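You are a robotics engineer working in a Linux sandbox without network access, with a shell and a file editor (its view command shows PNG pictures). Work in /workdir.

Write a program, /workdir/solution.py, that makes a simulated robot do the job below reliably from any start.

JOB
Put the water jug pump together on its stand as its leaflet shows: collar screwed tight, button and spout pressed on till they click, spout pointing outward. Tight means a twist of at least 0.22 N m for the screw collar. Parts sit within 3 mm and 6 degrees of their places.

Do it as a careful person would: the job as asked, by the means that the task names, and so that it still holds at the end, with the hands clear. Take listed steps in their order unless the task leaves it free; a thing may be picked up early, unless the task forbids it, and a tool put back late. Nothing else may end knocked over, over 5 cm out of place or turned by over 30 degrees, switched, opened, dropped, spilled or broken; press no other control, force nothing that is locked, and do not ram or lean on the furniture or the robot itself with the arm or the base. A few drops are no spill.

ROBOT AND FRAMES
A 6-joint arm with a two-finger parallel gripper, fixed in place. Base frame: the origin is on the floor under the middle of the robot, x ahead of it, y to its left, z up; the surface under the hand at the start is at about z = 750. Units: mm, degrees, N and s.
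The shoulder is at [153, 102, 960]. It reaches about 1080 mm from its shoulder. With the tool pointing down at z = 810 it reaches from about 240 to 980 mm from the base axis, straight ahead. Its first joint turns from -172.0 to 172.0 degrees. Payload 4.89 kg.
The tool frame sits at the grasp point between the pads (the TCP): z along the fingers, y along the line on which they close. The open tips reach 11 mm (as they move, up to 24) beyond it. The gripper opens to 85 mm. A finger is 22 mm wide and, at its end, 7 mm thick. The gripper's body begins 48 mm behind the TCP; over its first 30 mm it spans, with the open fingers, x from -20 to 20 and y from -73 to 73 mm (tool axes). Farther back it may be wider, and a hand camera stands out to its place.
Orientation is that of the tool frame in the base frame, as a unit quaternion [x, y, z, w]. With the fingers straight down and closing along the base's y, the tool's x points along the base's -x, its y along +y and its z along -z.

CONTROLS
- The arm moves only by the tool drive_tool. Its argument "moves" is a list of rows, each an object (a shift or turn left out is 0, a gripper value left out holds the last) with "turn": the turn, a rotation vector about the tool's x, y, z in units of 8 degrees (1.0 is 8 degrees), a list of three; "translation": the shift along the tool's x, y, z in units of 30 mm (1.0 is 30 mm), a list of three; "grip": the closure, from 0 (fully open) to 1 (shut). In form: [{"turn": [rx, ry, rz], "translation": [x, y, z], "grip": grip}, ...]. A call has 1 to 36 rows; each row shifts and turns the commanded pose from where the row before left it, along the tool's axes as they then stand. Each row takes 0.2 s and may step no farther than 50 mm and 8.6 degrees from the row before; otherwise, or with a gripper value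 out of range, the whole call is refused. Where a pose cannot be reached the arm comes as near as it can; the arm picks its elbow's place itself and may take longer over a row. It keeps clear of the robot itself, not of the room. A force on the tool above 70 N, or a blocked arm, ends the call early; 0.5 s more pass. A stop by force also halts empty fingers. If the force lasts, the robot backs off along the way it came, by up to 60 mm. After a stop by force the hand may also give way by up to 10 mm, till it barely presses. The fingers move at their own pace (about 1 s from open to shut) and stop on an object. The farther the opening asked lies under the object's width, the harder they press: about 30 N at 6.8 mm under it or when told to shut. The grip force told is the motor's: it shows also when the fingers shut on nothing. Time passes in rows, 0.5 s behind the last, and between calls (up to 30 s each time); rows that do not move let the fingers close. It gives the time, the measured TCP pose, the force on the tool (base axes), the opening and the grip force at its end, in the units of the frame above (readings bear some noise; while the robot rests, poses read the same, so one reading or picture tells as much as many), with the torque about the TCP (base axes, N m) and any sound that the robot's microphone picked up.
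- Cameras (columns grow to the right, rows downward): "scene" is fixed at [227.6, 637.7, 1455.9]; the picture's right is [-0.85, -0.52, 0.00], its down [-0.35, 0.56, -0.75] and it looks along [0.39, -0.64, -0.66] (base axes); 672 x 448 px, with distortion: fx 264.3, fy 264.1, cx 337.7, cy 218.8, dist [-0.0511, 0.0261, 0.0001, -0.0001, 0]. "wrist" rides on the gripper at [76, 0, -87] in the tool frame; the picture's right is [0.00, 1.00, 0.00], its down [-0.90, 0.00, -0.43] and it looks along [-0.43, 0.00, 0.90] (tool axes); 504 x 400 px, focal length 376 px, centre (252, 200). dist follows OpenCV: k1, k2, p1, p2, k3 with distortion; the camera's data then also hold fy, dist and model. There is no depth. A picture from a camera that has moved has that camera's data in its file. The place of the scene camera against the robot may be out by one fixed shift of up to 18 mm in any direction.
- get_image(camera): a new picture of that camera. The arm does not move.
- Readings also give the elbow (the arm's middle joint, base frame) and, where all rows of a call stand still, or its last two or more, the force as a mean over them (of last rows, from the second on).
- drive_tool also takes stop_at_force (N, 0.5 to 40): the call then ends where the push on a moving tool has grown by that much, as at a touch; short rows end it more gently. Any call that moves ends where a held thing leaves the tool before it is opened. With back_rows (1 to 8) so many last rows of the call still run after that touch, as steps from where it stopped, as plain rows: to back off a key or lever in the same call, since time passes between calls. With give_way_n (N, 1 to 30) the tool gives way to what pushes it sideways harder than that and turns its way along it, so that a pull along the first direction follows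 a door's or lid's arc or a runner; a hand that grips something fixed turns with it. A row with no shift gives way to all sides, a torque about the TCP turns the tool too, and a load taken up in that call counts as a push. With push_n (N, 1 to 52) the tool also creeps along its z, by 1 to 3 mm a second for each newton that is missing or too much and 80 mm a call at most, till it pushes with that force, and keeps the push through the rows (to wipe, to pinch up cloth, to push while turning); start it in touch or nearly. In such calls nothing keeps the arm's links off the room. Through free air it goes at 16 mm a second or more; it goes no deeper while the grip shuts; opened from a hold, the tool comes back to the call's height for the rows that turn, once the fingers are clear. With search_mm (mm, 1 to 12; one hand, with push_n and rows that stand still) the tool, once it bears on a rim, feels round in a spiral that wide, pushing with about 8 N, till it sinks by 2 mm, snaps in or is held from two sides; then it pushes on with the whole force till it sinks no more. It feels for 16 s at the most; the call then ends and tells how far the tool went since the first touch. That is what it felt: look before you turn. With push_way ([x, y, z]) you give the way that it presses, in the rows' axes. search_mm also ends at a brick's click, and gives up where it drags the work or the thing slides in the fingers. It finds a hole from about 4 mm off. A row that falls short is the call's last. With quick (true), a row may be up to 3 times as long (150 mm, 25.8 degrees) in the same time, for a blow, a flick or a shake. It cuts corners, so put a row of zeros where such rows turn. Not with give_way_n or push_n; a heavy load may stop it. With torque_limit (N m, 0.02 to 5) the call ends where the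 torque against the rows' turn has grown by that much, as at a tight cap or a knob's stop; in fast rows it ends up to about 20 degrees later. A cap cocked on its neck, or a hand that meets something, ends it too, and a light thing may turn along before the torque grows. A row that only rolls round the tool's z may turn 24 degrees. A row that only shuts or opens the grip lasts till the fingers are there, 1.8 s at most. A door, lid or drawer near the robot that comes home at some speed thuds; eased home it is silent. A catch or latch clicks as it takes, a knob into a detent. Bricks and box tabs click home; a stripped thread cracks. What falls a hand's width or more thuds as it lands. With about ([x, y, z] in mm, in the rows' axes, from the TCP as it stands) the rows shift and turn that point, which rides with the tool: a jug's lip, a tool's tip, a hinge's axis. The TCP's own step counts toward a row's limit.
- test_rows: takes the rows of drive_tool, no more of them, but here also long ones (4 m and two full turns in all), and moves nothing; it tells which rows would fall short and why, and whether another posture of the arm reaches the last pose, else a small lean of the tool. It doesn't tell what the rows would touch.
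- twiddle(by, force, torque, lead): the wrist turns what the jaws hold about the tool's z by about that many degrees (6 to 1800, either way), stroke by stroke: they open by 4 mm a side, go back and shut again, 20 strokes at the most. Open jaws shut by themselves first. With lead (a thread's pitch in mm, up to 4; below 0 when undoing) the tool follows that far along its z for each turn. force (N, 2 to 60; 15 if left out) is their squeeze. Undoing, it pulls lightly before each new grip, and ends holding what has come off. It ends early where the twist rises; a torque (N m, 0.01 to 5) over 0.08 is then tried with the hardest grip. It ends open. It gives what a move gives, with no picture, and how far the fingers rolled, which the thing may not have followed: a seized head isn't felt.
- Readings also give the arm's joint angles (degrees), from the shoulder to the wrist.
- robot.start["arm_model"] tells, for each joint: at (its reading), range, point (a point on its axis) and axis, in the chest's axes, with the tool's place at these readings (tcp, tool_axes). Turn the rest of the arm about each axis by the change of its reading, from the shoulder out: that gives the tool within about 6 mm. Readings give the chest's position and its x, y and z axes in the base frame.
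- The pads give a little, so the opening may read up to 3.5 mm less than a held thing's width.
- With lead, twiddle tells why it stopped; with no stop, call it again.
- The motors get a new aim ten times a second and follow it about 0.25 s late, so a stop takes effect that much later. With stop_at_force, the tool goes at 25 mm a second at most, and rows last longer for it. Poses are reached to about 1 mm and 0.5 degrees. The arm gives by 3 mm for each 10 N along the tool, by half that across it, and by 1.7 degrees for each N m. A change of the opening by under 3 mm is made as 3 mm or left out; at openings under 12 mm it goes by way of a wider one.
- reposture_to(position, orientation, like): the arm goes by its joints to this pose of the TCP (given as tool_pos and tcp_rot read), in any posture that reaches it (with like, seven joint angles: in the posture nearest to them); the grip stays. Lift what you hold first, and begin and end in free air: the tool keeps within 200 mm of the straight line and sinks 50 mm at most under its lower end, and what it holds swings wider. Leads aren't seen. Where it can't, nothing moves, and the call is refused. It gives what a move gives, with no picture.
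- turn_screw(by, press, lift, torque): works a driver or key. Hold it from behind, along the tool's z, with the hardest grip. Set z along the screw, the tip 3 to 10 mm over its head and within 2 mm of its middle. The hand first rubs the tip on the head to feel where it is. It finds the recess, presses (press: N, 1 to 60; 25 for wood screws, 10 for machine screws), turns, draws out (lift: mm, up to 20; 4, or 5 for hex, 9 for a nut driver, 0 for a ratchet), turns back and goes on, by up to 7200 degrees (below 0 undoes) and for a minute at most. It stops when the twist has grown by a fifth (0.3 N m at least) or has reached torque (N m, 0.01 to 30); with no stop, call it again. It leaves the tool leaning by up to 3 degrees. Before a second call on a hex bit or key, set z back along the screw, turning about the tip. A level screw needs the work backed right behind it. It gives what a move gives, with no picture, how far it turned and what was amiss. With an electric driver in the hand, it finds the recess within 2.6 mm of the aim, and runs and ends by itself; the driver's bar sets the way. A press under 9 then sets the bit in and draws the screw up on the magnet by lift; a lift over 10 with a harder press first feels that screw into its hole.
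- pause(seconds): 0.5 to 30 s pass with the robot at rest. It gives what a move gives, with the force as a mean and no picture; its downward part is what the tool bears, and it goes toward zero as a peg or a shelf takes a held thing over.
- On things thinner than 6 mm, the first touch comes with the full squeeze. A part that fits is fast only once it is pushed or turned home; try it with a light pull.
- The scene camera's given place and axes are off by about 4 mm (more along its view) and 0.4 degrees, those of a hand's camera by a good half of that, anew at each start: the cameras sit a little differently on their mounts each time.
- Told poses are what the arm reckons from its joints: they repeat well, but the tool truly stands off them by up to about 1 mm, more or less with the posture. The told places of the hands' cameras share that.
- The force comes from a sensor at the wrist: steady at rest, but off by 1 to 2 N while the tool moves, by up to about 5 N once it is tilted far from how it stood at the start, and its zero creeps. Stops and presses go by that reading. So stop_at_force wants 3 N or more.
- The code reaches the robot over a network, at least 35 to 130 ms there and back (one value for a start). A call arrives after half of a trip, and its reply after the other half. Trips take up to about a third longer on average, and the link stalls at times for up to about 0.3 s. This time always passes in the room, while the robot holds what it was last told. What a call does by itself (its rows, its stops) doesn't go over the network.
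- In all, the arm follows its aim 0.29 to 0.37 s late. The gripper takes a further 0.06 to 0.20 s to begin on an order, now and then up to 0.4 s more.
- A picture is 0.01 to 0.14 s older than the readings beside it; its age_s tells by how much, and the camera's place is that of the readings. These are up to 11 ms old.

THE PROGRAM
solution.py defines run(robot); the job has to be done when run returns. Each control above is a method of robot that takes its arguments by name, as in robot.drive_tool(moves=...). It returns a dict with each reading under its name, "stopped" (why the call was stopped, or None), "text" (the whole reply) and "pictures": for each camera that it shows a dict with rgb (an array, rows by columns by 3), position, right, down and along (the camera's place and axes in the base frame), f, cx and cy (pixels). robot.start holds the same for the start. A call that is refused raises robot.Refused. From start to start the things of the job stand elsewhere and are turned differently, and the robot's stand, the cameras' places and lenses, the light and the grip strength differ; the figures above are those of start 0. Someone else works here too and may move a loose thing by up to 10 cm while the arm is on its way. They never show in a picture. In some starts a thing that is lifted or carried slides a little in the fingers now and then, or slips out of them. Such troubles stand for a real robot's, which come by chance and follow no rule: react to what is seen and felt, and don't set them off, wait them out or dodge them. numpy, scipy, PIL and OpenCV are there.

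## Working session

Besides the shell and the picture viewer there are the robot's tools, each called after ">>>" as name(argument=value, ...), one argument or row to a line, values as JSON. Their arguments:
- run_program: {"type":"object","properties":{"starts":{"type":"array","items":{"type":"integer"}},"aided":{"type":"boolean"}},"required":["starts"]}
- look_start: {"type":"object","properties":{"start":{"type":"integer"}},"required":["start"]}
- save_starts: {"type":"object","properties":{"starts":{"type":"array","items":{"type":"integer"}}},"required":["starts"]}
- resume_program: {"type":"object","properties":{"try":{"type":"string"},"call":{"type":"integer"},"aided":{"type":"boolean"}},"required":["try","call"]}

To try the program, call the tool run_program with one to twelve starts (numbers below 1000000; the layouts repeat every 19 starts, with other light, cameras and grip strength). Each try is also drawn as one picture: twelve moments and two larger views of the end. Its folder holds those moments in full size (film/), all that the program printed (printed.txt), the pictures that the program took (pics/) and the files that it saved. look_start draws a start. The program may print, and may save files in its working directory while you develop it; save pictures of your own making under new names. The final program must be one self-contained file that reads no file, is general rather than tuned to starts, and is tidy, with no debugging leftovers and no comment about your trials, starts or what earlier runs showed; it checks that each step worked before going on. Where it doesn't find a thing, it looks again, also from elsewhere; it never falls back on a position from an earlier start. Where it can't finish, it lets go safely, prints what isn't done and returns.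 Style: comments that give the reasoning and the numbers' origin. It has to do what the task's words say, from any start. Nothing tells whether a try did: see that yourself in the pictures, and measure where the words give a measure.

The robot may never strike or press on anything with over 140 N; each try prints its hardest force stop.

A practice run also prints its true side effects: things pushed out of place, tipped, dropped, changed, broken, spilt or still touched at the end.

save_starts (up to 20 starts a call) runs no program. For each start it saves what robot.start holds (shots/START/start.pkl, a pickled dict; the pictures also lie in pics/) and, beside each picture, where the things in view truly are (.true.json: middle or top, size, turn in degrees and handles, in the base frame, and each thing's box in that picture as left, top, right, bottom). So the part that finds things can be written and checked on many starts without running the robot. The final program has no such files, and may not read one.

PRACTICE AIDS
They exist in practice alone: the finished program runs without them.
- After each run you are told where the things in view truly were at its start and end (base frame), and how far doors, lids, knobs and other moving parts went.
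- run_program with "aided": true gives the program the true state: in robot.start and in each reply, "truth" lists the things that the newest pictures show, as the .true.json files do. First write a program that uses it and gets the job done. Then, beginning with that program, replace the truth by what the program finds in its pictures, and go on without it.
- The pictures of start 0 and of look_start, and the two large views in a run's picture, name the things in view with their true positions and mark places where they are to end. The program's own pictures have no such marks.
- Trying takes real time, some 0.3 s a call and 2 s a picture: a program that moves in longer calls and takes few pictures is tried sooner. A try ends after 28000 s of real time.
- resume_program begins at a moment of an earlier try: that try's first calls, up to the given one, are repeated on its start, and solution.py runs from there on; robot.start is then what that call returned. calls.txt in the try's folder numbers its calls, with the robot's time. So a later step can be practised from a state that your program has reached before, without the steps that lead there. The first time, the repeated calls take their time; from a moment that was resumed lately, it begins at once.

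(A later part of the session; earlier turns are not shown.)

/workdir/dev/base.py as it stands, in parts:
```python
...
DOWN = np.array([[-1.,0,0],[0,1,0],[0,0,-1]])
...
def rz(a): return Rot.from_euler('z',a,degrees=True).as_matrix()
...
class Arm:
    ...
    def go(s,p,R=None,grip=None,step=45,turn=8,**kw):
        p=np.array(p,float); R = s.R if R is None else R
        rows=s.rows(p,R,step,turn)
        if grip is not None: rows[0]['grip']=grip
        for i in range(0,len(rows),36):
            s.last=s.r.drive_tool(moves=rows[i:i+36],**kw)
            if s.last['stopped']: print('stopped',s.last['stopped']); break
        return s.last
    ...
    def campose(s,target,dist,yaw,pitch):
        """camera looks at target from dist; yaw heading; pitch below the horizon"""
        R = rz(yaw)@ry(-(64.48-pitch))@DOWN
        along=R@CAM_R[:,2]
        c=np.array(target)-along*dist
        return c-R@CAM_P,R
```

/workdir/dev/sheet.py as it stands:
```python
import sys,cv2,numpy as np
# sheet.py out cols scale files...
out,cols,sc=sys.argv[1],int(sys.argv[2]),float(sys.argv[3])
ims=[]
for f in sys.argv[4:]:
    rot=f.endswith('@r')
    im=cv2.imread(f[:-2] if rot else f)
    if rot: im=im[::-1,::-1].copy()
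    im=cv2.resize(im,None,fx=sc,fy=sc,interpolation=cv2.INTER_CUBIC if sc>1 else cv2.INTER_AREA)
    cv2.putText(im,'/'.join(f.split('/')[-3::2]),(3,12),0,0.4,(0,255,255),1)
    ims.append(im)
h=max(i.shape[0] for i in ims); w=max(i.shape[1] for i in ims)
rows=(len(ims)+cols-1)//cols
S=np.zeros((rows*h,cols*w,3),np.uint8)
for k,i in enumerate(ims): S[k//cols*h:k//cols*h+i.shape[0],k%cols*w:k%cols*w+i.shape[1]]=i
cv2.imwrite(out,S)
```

View /workdir/pics/a.png

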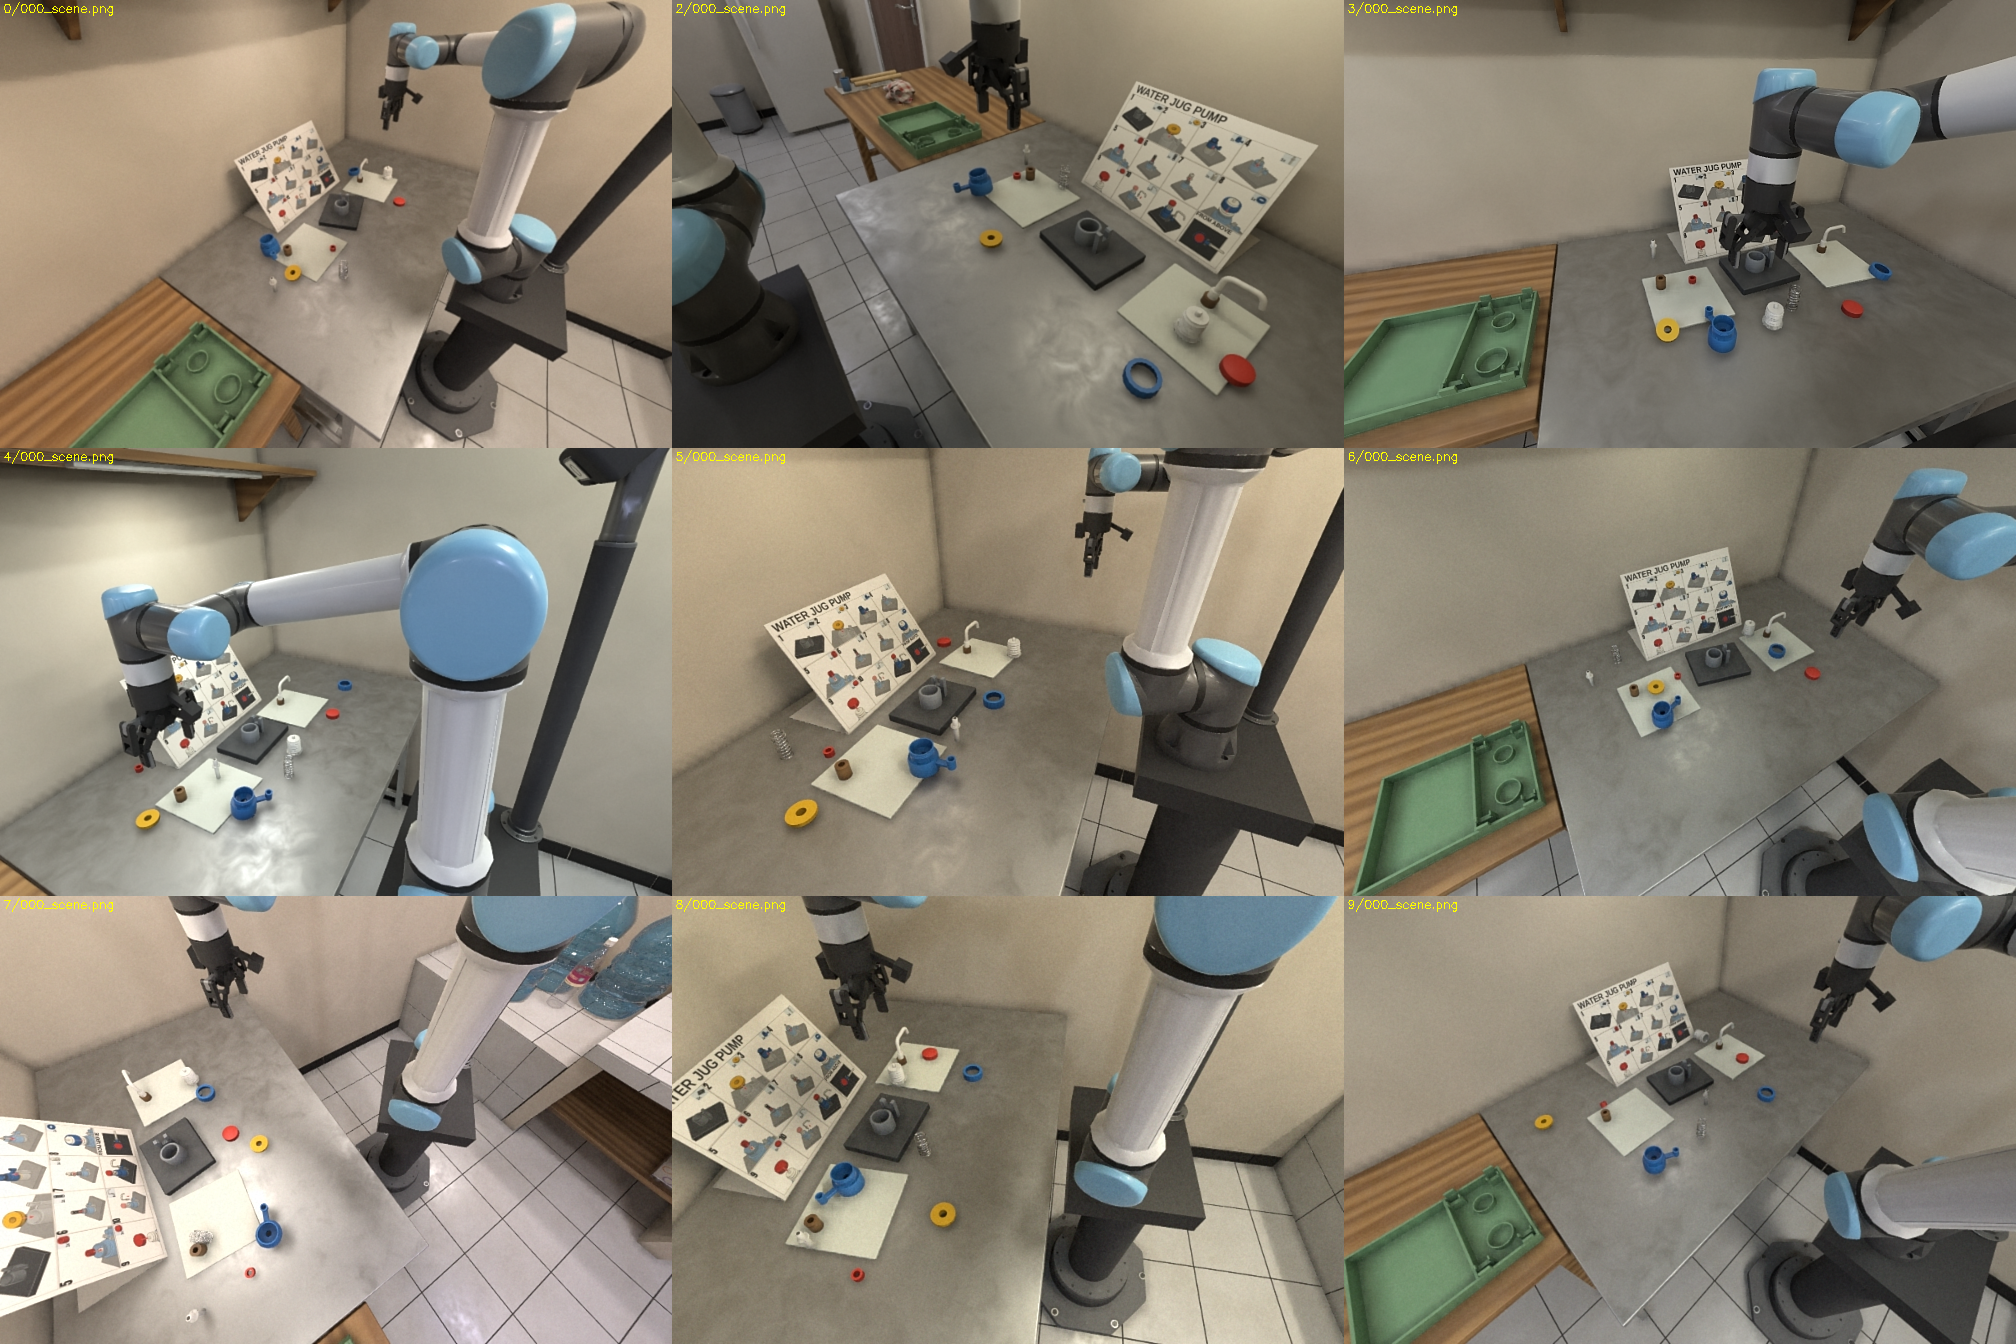

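View /workdir/pics/b.png

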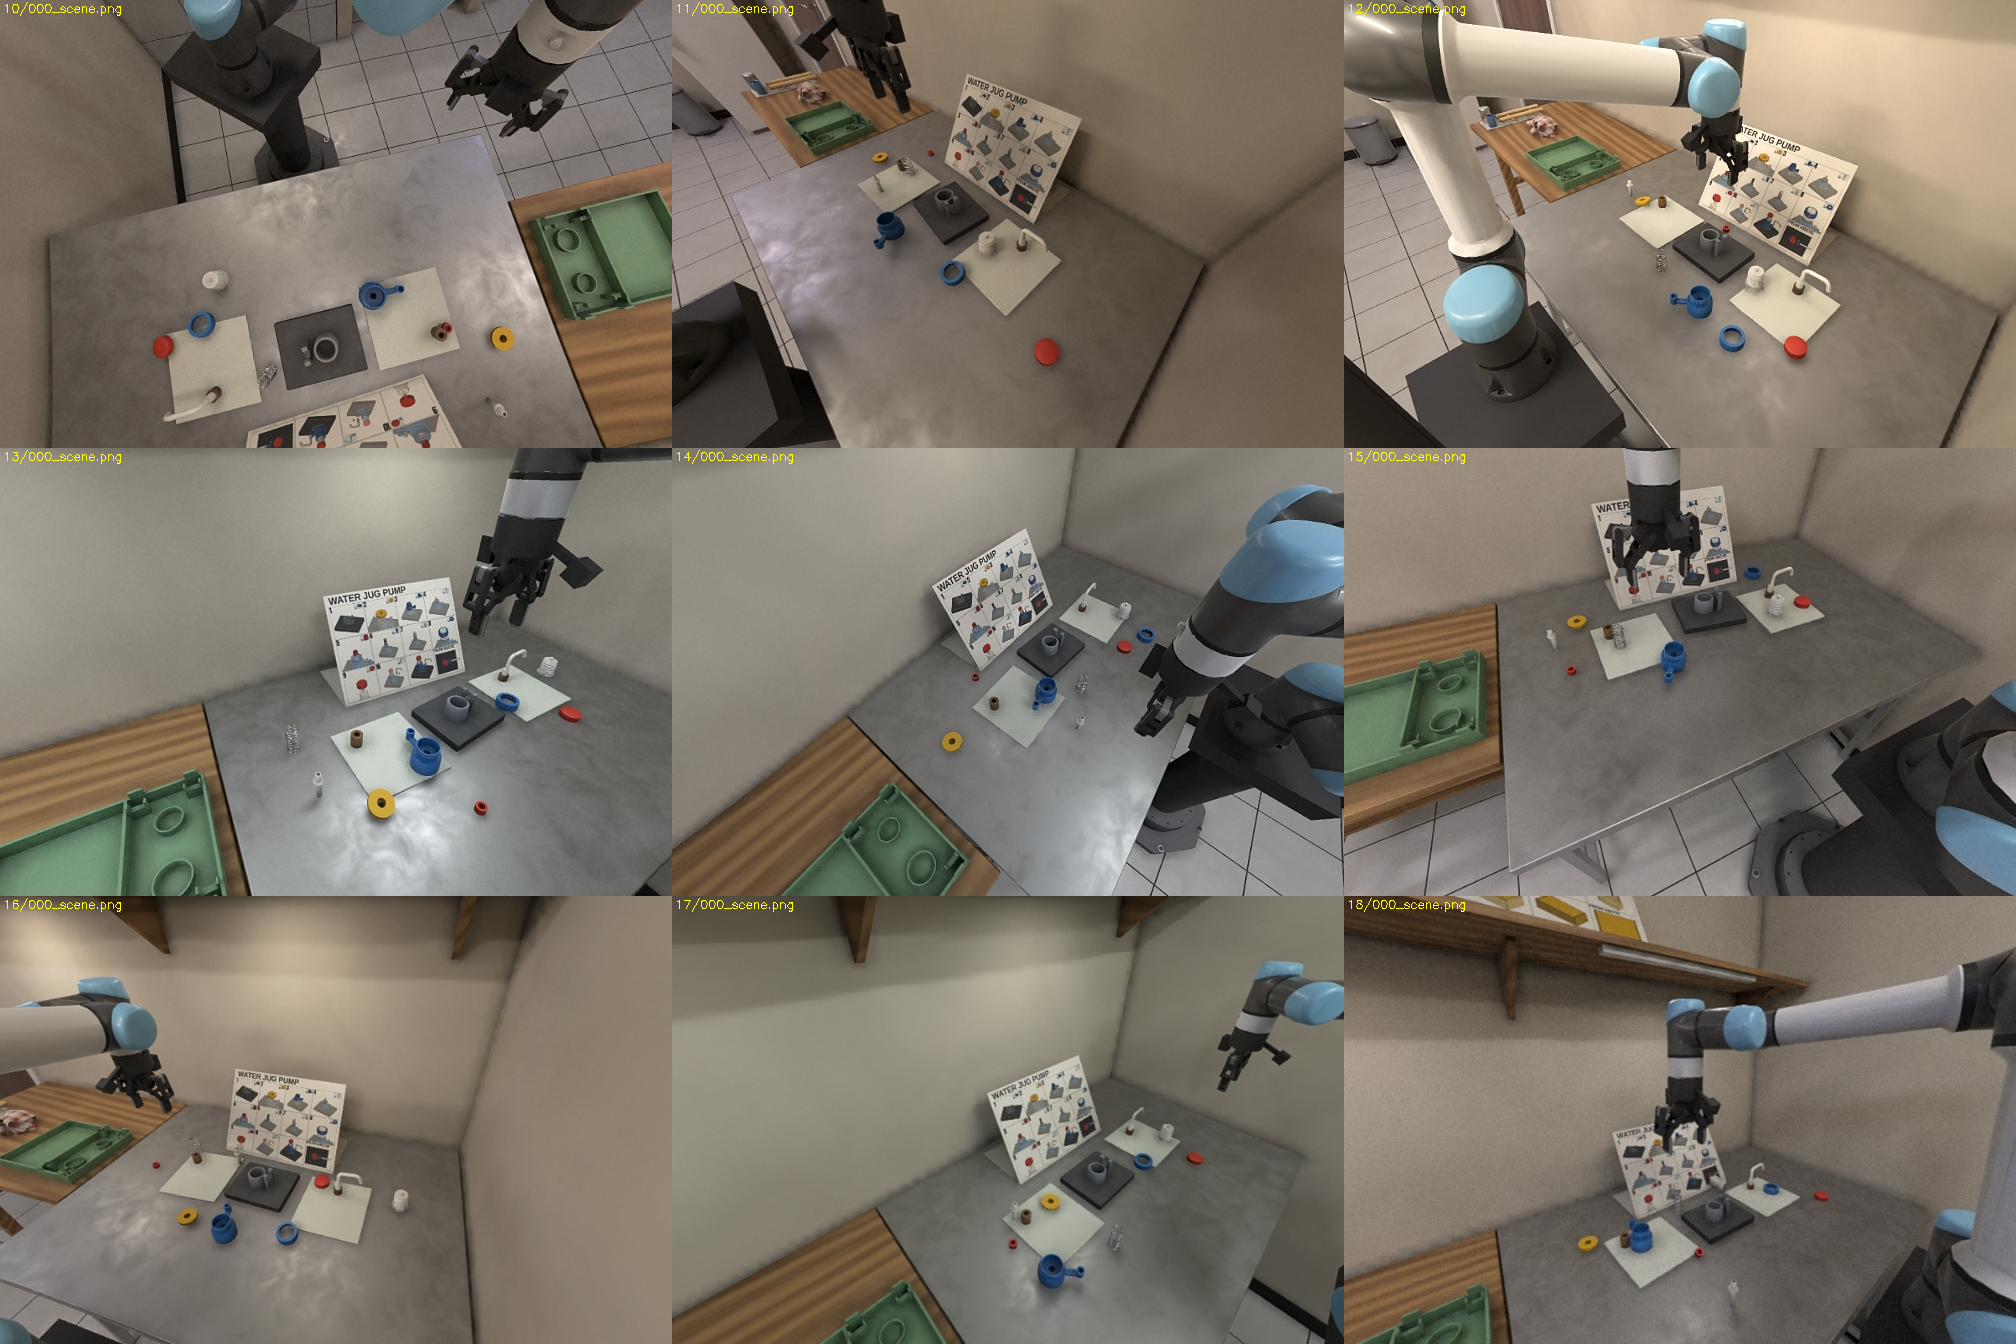

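View /workdir/pics/c.png

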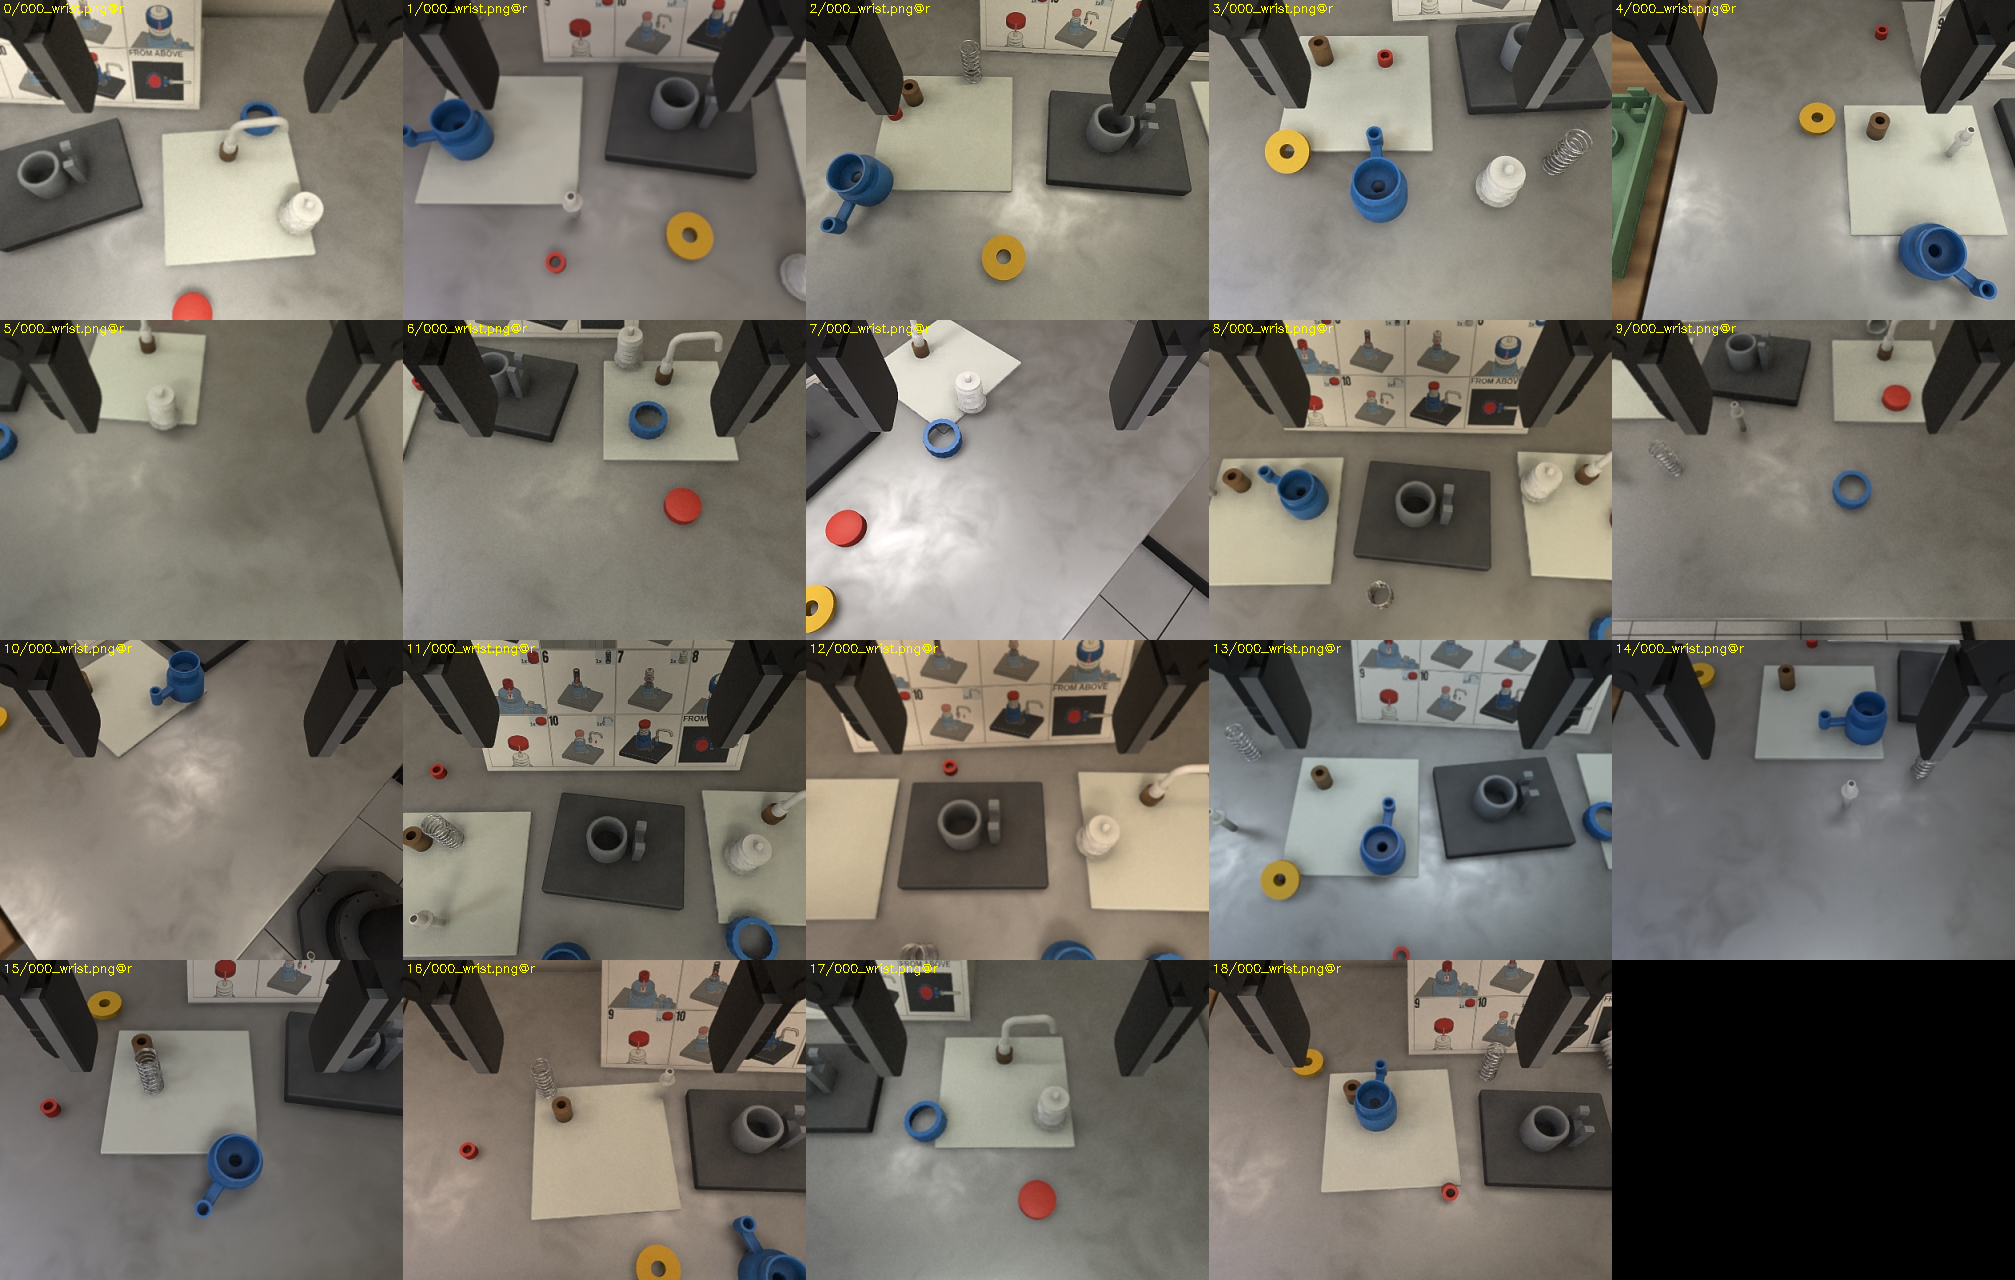

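```bash
cd /workdir; python3 - <<'E'
import pickle,numpy as np
from scipy.spatial.transform import Rotation as Rot
for s in range(0,19,2):
    d=pickle.load(open(f'shots/{s}/start.pkl','rb')); w=d['pictures']['wrist']
    am=d['arm_model']; R=np.array(am['tool_axes']).T
    ch=np.array(d['chest axes']).T
    R=ch@R
    print(s,(R.T@(w['position']-d['tool_pos'])).round(2),(R.T@w['along']).round(4),(R.T@w['right']).round(4), Rot.from_quat(d['tcp_rot']).as_matrix().T@(w['position']-d['tool_pos']))
print(am)
E
cat > dev/p1.py <<'E'
def run(robot):
    a=Arm(robot)
    T={t['name']:t for t in robot.start['truth']}
    S={}
    def shot(n,k):
        r=robot.get_image(camera='wrist'); v=r['pictures']['wrist']; v['tool_pos']=r['tool_pos']; v['tcp_rot']=r['tcp_rot']; v['gap']=r['finger_gap']
        S[n,k]=v
        cv2.imwrite('v_%s_%d.png'%(n.replace(' ','_'),k),S[n,k]['rgb'][:,:,::-1])
    c=np.array(T['pump stand']['centre'],float)+[0,0,20]
    a.go([a.p[0],a.p[1],980],DOWN)
    k=0
    for h in (60,150):
        for yaw in (-135,-90,-45,0,45,90,135):
            a.go(c+[0,0,h],rz(yaw)@DOWN); shot('cal',k); k+=1
        a.go(c+[0,0,h],DOWN)
    for n,yaws in [('pump stand',(0,20,70)),('neck bung',(0,30)),('pump body',(0,10)),('riser tube',(20,-70)),('valve ring',(0,)),('pump spring',(0,)),('pump bellows',(0,20)),('screw collar',(0,-20)),('press button',(0,)),('pump spout',(-3,20))]:
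        c=np.array(T[n]['centre'],float)
        if n=='pump stand': c+=[0,0,15]
        if n=='pump spout': c+=[0,0,12]
        a.go([a.p[0],a.p[1],980],DOWN)
        a.go([c[0]-50,c[1],980],DOWN)
        for k,yaw in enumerate(yaws):
            d=175 if n in('pump stand','pump spout','pump body') else 160
            pitch=np.degrees(np.arcsin(max(810-c[2],15)/d))
            p,R=a.campose(c,d,yaw,pitch)
            print(n,k,p.round(),pitch)
            a.go(a.p+[0,0,90]); a.go(p+[0,0,90],R)
            a.go(p,R,stop_at_force=6)
            shot(n,k)
        a.go(a.p+[0,0,90])
    a.go([450,-150,900],DOWN)
    for k,g in enumerate((0,0.2,0.4,0.6,0.8,1.0)):
        a.last=robot.drive_tool(moves=[{'grip':g}]); print(g,a.last['finger_gap'],a.last['gripper_force']); shot('grip',k)
    pickle.dump(S,open('views.pkl','wb'))
E
cat dev/base.py dev/p1.py > solution.py
```

```text
0 [ 77.13  -0.2  -86.47] [-4.312e-01 -1.000e-04  9.023e-01] [-8.e-04  1.e+00 -3.e-04] [ 77.0996728   -0.32719935 -86.4996728 ]
2 [ 77.2   -0.16 -86.1 ] [-0.4311  0.0014  0.9023] [ 7.0e-04  1.0e+00 -1.2e-03] [ 77.2  -0.2 -86.1]
4 [ 76.95  -0.29 -86.37] [-4.317e-01  8.000e-04  9.020e-01] [ 1.5e-03  1.0e+00 -1.0e-04] [ 76.97284623  -0.3        -86.34622715]
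6 [ 76.89   0.14 -86.01] [-4.304e-01  6.000e-04  9.025e-01] [ 5.e-04  1.e+00 -5.e-04] [ 76.8997288    0.13559932 -86.0001356 ]
8 [ 7.691e+01 -8.000e-02 -8.618e+01] [-4.304e-01 -6.000e-04  9.026e-01] [-1.e-04  1.e+00  6.e-04] [ 76.82764617   0.         -86.25382765]
10 [ 77.09  -0.34 -86.11] [-4.317e-01 -7.000e-04  9.019e-01] [-2.e-04  1.e+00  8.e-04] [ 77.1  -0.3 -86.1]
12 [ 77.18  -0.19 -86.22] [-4.298e-01  8.000e-04  9.029e-01] [ 1.6e-03  1.0e+00 -2.0e-04] [ 77.2  -0.2 -86.2]
14 [ 77.02  -0.35 -86.26] [-4.310e-01  7.000e-04  9.024e-01] [-5.0e-04  1.0e+00 -1.1e-03] [ 77.02764577  -0.3        -86.25422765]
16 [ 77.23  -0.1  -86.07] [-4.305e-01 -2.000e-04  9.025e-01] [-1.e-04  1.e+00  2.e-04] [ 7.72002456e+01 -4.55997544e-02 -8.61000000e+01]
18 [ 7.697e+01 -5.000e-02 -8.642e+01] [-4.306e-01 -6.000e-04  9.024e-01] [-0.0013  1.      0.    ] [ 76.92724597  -0.1        -86.45402725]
{'at': [16.8, 3.39, 0.0, 93.73, 97.2, 90.01, 16.77], 'range': [[-170.0, 170.0], [-95.0, 112.0], [0.0, 0.0], [2.0, 164.0], [-66.0, 273.0], [-170.0, 170.0], [-175.0, 175.0]], 'point': [[60.0, 0.0, 0.0], [20.1, 132.1, 0.0], [20.1, 132.1, 0.0], [82.0, 14.0, 424.3], [454.4, 126.4, 375.7], [417.7, 247.9, 375.7], [513.6, 276.9, 275.9]], 'axis': [[0.0, 0.0, 1.0], [-0.289, 0.9573, 0.0], [0.0, 0.0, 0.0], [-0.289, 0.9573, 0.0], [0.289, -0.9573, 0.0], [-0.9573, -0.289, -0.0015], [0.0015, 0.0002, -1.0]], 'slides': [False, False, False, False, False, False, False], 'tcp': [513.8, 276.9, 133.8], 'tool_axes': [[-1.0, -0.0004, -0.0015], [-0.0004, 1.0, 0.0002], [0.0015, 0.0002, -1.0]]}
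```

>>> run_program(
  starts=[1],
  aided=true,
)

```text
start 1: the program crashed; ended at 5 s after 3 calls; force stops 0; side effects: none; picture: runs/005_start1/film.png
truly, at the start (base frame, mm): pump stand middle [686.0, 79.0, 790.0], turned -98.0 degrees; neck bung middle [527.0, 85.0, 758.0], turned 107.0 degrees; pump body middle [650.0, 383.0, 786.0], turned 101.0 degrees; riser tube middle [555.0, 217.0, 784.0], turned 100.0 degrees; valve ring middle [497.0, 236.0, 757.0], turned 24.0 degrees; pump spring middle [895.0, 406.0, 782.0], turned 128.0 degrees; pump bellows middle [483.0, -38.0, 782.0], turned 11.0 degrees; screw collar middle [651.0, -294.0, 764.0], turned 93.0 degrees; press button middle [891.0, -312.0, 759.0], turned -65.0 degrees; pump spout middle [712.0, -207.0, 808.0], turned -93.0 degrees; pump parts board middle [665.0, 315.0, 770.0], turned -90.0 degrees; pump leaflet middle [893.0, 68.0, 883.0], turned -90.0 degrees
truly, at the end (base frame, mm): pump stand middle [686.0, 79.0, 790.0], turned -98.0 degrees; neck bung middle [527.0, 85.0, 758.0], turned 107.0 degrees; pump body middle [650.0, 383.0, 786.0], turned 101.0 degrees; riser tube middle [555.0, 217.0, 784.0], turned 100.0 degrees; valve ring middle [497.0, 236.0, 757.0], turned 24.0 degrees; pump spring middle [895.0, 406.0, 782.0], turned 128.0 degrees; pump bellows middle [483.0, -38.0, 782.0], turned 11.0 degrees; screw collar middle [651.0, -294.0, 764.0], turned 93.0 degrees; press button middle [891.0, -312.0, 759.0], turned -65.0 degrees; pump spout middle [712.0, -207.0, 808.0], turned -93.0 degrees; pump leaflet middle [893.0, 68.0, 883.0], turned -90.0 degrees; pump parts board middle [665.0, 315.0, 770.0], turned -90.0 degrees; spout board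 middle [659.0, -170.0, 764.0], turned -93.0 degrees
Traceback (most recent call last):
  File "solution.py", line 58, in run
    a.go(c+[0,0,h],rz(yaw)@DOWN); shot('cal',k); k+=1
                                  ~~~~^^^^^^^^^
  File "solution.py", line 50, in shot
    r=robot.get_image(camera='wrist'); v=r['pictures']['wrist']; v['tool_pos']=r['tool_pos']; v['tcp_rot']=r['tcp_rot']; v['gap']=r['finger_gap']
                                                                               ~^^^^^^^^^^^^
KeyError: 'tool_pos'
```

```bash
cd /workdir; sed -i "s/v\['tool_pos'\]=r\['tool_pos'\]; v\['tcp_rot'\]=r\['tcp_rot'\]; v\['gap'\]=r\['finger_gap'\]/v['tool_pos']=a.last['tool_pos']; v['tcp_rot']=a.last['tcp_rot']; v['gap']=a.last['finger_gap']; (k==0 and n=='cal') and print(r.keys(), r['text'])/" dev/p1.py; cat dev/base.py dev/p1.py > solution.py
```

```text
(no output)
```

>>> run_program(
  starts=[1],
  aided=true,
)

```text
start 1: the program ran to its end; ended at 229 s after 146 calls; force stops 0; side effects: none; picture: runs/006_start1/film.png
truly, at the start (base frame, mm): pump stand middle [686.0, 79.0, 790.0], turned -98.0 degrees; neck bung middle [527.0, 85.0, 758.0], turned 107.0 degrees; pump body middle [650.0, 383.0, 786.0], turned 101.0 degrees; riser tube middle [555.0, 217.0, 784.0], turned 100.0 degrees; valve ring middle [497.0, 236.0, 757.0], turned 24.0 degrees; pump spring middle [895.0, 406.0, 782.0], turned 128.0 degrees; pump bellows middle [483.0, -38.0, 782.0], turned 11.0 degrees; screw collar middle [651.0, -294.0, 764.0], turned 93.0 degrees; press button middle [891.0, -312.0, 759.0], turned -65.0 degrees; pump spout middle [712.0, -207.0, 808.0], turned -93.0 degrees; pump parts board middle [665.0, 315.0, 770.0], turned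 -90.0 degrees; pump leaflet middle [893.0, 68.0, 883.0], turned -90.0 degrees
truly, at the end (base frame, mm): pump stand middle [686.0, 79.0, 790.0], turned -98.0 degrees; neck bung middle [527.0, 85.0, 758.0], turned 107.0 degrees; pump body middle [650.0, 383.0, 786.0], turned 101.0 degrees; riser tube middle [555.0, 217.0, 784.0], turned 100.0 degrees; valve ring middle [497.0, 236.0, 757.0], turned 24.0 degrees; pump spring middle [895.0, 406.0, 782.0], turned 128.0 degrees; pump bellows middle [483.0, -38.0, 782.0], turned 11.0 degrees; screw collar middle [651.0, -294.0, 764.0], turned 93.0 degrees; press button middle [891.0, -312.0, 759.0], turned -65.0 degrees; pump spout middle [712.0, -207.0, 808.0], turned -93.0 degrees; spout board middle [659.0, -170.0, 764.0], turned -93.0 degrees
dict_keys(['stopped', 'text', 'taken', 'truth', 'pictures']) taken
pump stand 0 [625.  79. 841.] 4.917100335528812
pump stand 1 [629.  58. 841.] 4.917100335528812
pump stand 2 [665.  22. 841.] 4.917100335528812
neck bung 0 [491.  85. 803.] 18.965574988848577
neck bung 1 [496.  67. 803.] 18.965574988848577
pump body 0 [591. 383. 826.] 7.882549247617905
pump body 1 [592. 373. 826.] 7.882549247617905
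riser tube 0 [515. 202. 823.] 9.352035057563153
riser tube 1 [540. 257. 823.] 9.352035057563153
valve ring 0 [461. 236. 803.] 19.34466296693131
pump spring 0 [852. 406. 821.] 10.078658107787664
pump bellows 0 [440. -38. 821.] 10.078658107787664
pump bellows 1 [443. -53. 821.] 10.078658107787664
screw collar 0 [ 613. -294.  808.] 16.708343715655246
screw collar 1 [ 616. -281.  808.] 16.708343715655246
press button 0 [ 855. -312.  804.] 18.587347020918376
pump spout 0 [ 651. -204.  856.] 4.917100335528812
pump spout 1 [ 655. -228.  856.] 4.917100335528812
0 85.1 0.0
0.2 68.4 0.1
0.4 51.3 0.0
0.6 34.3 0.1
0.8 17.2 0.0
1.0 0.0 25.2
```

```bash
cd /workdir; cat > dev/grid.py <<'E'
# side views rectified onto the vertical plane through the part's axis, with a mm grid
import pickle,sys,numpy as np,cv2
S=pickle.load(open('runs/006_start1/views.pkl','rb'))
def rect(v,c,ex,w,z0,z1,sc=7):
    xs=np.arange(-w[0]*sc,w[1]*sc)/sc; zs=z1-np.arange(0,(z1-z0)*sc)/sc
    X,Z=np.meshgrid(xs,zs)
    P=np.array(c)+X[...,None]*ex+Z[...,None]*[0,0,1]-v['position']
    d=P@v['along']; u=v['cx']+v['f']*(P@v['right'])/d-0.5; vv=v['cy']+v['f']*(P@v['down'])/d-0.5
    im=cv2.remap(v['rgb'][:,:,::-1],u.astype('f4'),vv.astype('f4'),cv2.INTER_CUBIC)
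    im=(255*(im/255.)**0.7).astype(np.uint8)
    for z in range(int(z0),int(z1)):
        y=int((z1-z)*sc); L=14 if z%10==0 else 8 if z%5==0 else 4
        cv2.line(im,(0,y),(L,y),(0,255,255),1)
        if z%10==0: cv2.putText(im,str(z),(16,y+4),0,.4,(0,255,255))
    for x in range(-w[0],w[1]):
        xx=int((x+w[0])*sc); L=14 if x%10==0 else 8 if x%5==0 else 4
        cv2.line(im,(xx,im.shape[0]),(xx,im.shape[0]-L),(0,255,255),1)
        if x%10==0: cv2.putText(im,str(x),(xx-8,im.shape[0]-17),0,.4,(0,255,255))
    return im
def one(n,k,c,w,z0,z1):
    v=S[n,k]; ex=-v['right']*[1,1,0]; ex/=np.linalg.norm(ex)
    return rect(v,c,ex,w,z0,z1)
r1=[one('pump stand',0,(686,79,750),(45,60),-5,90),one('pump stand',2,(686,79,750),(45,45),-5,90),one('pump spout',0,(714,-174,750),(20,80),15,110)]
r2=[one('pump body',1,(654,362,758),(80,40),-5,75),one('riser tube',0,(555,217,750),(20,20),-5,75),one('pump spring',0,(895,406,750),(25,25),-5,75),one('pump bellows',0,(483,-38,750),(35,35),-5,75)]
r3=[one('neck bung',0,(527,85,750),(35,35),-15,35),one('valve ring',0,(497,236,750),(25,25),-15,35),one('screw collar',0,(651,-294,750),(40,40),-15,35),one('press button',0,(891,-312,750),(35,35),-15,35)]
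rs=[np.hstack(r) for r in (r1,r2,r3)]; W=max(r.shape[1] for r in rs)
cv2.imwrite('pics/a.png',np.vstack([np.pad(r,((0,0),(0,W-r.shape[1]),(0,0))) for r in rs]))
E
python3 dev/grid.py; python3 dev/sheet.py pics/b.png 3 1 runs/006_start1/v_grip_*.png
```

```text
(no output)
```

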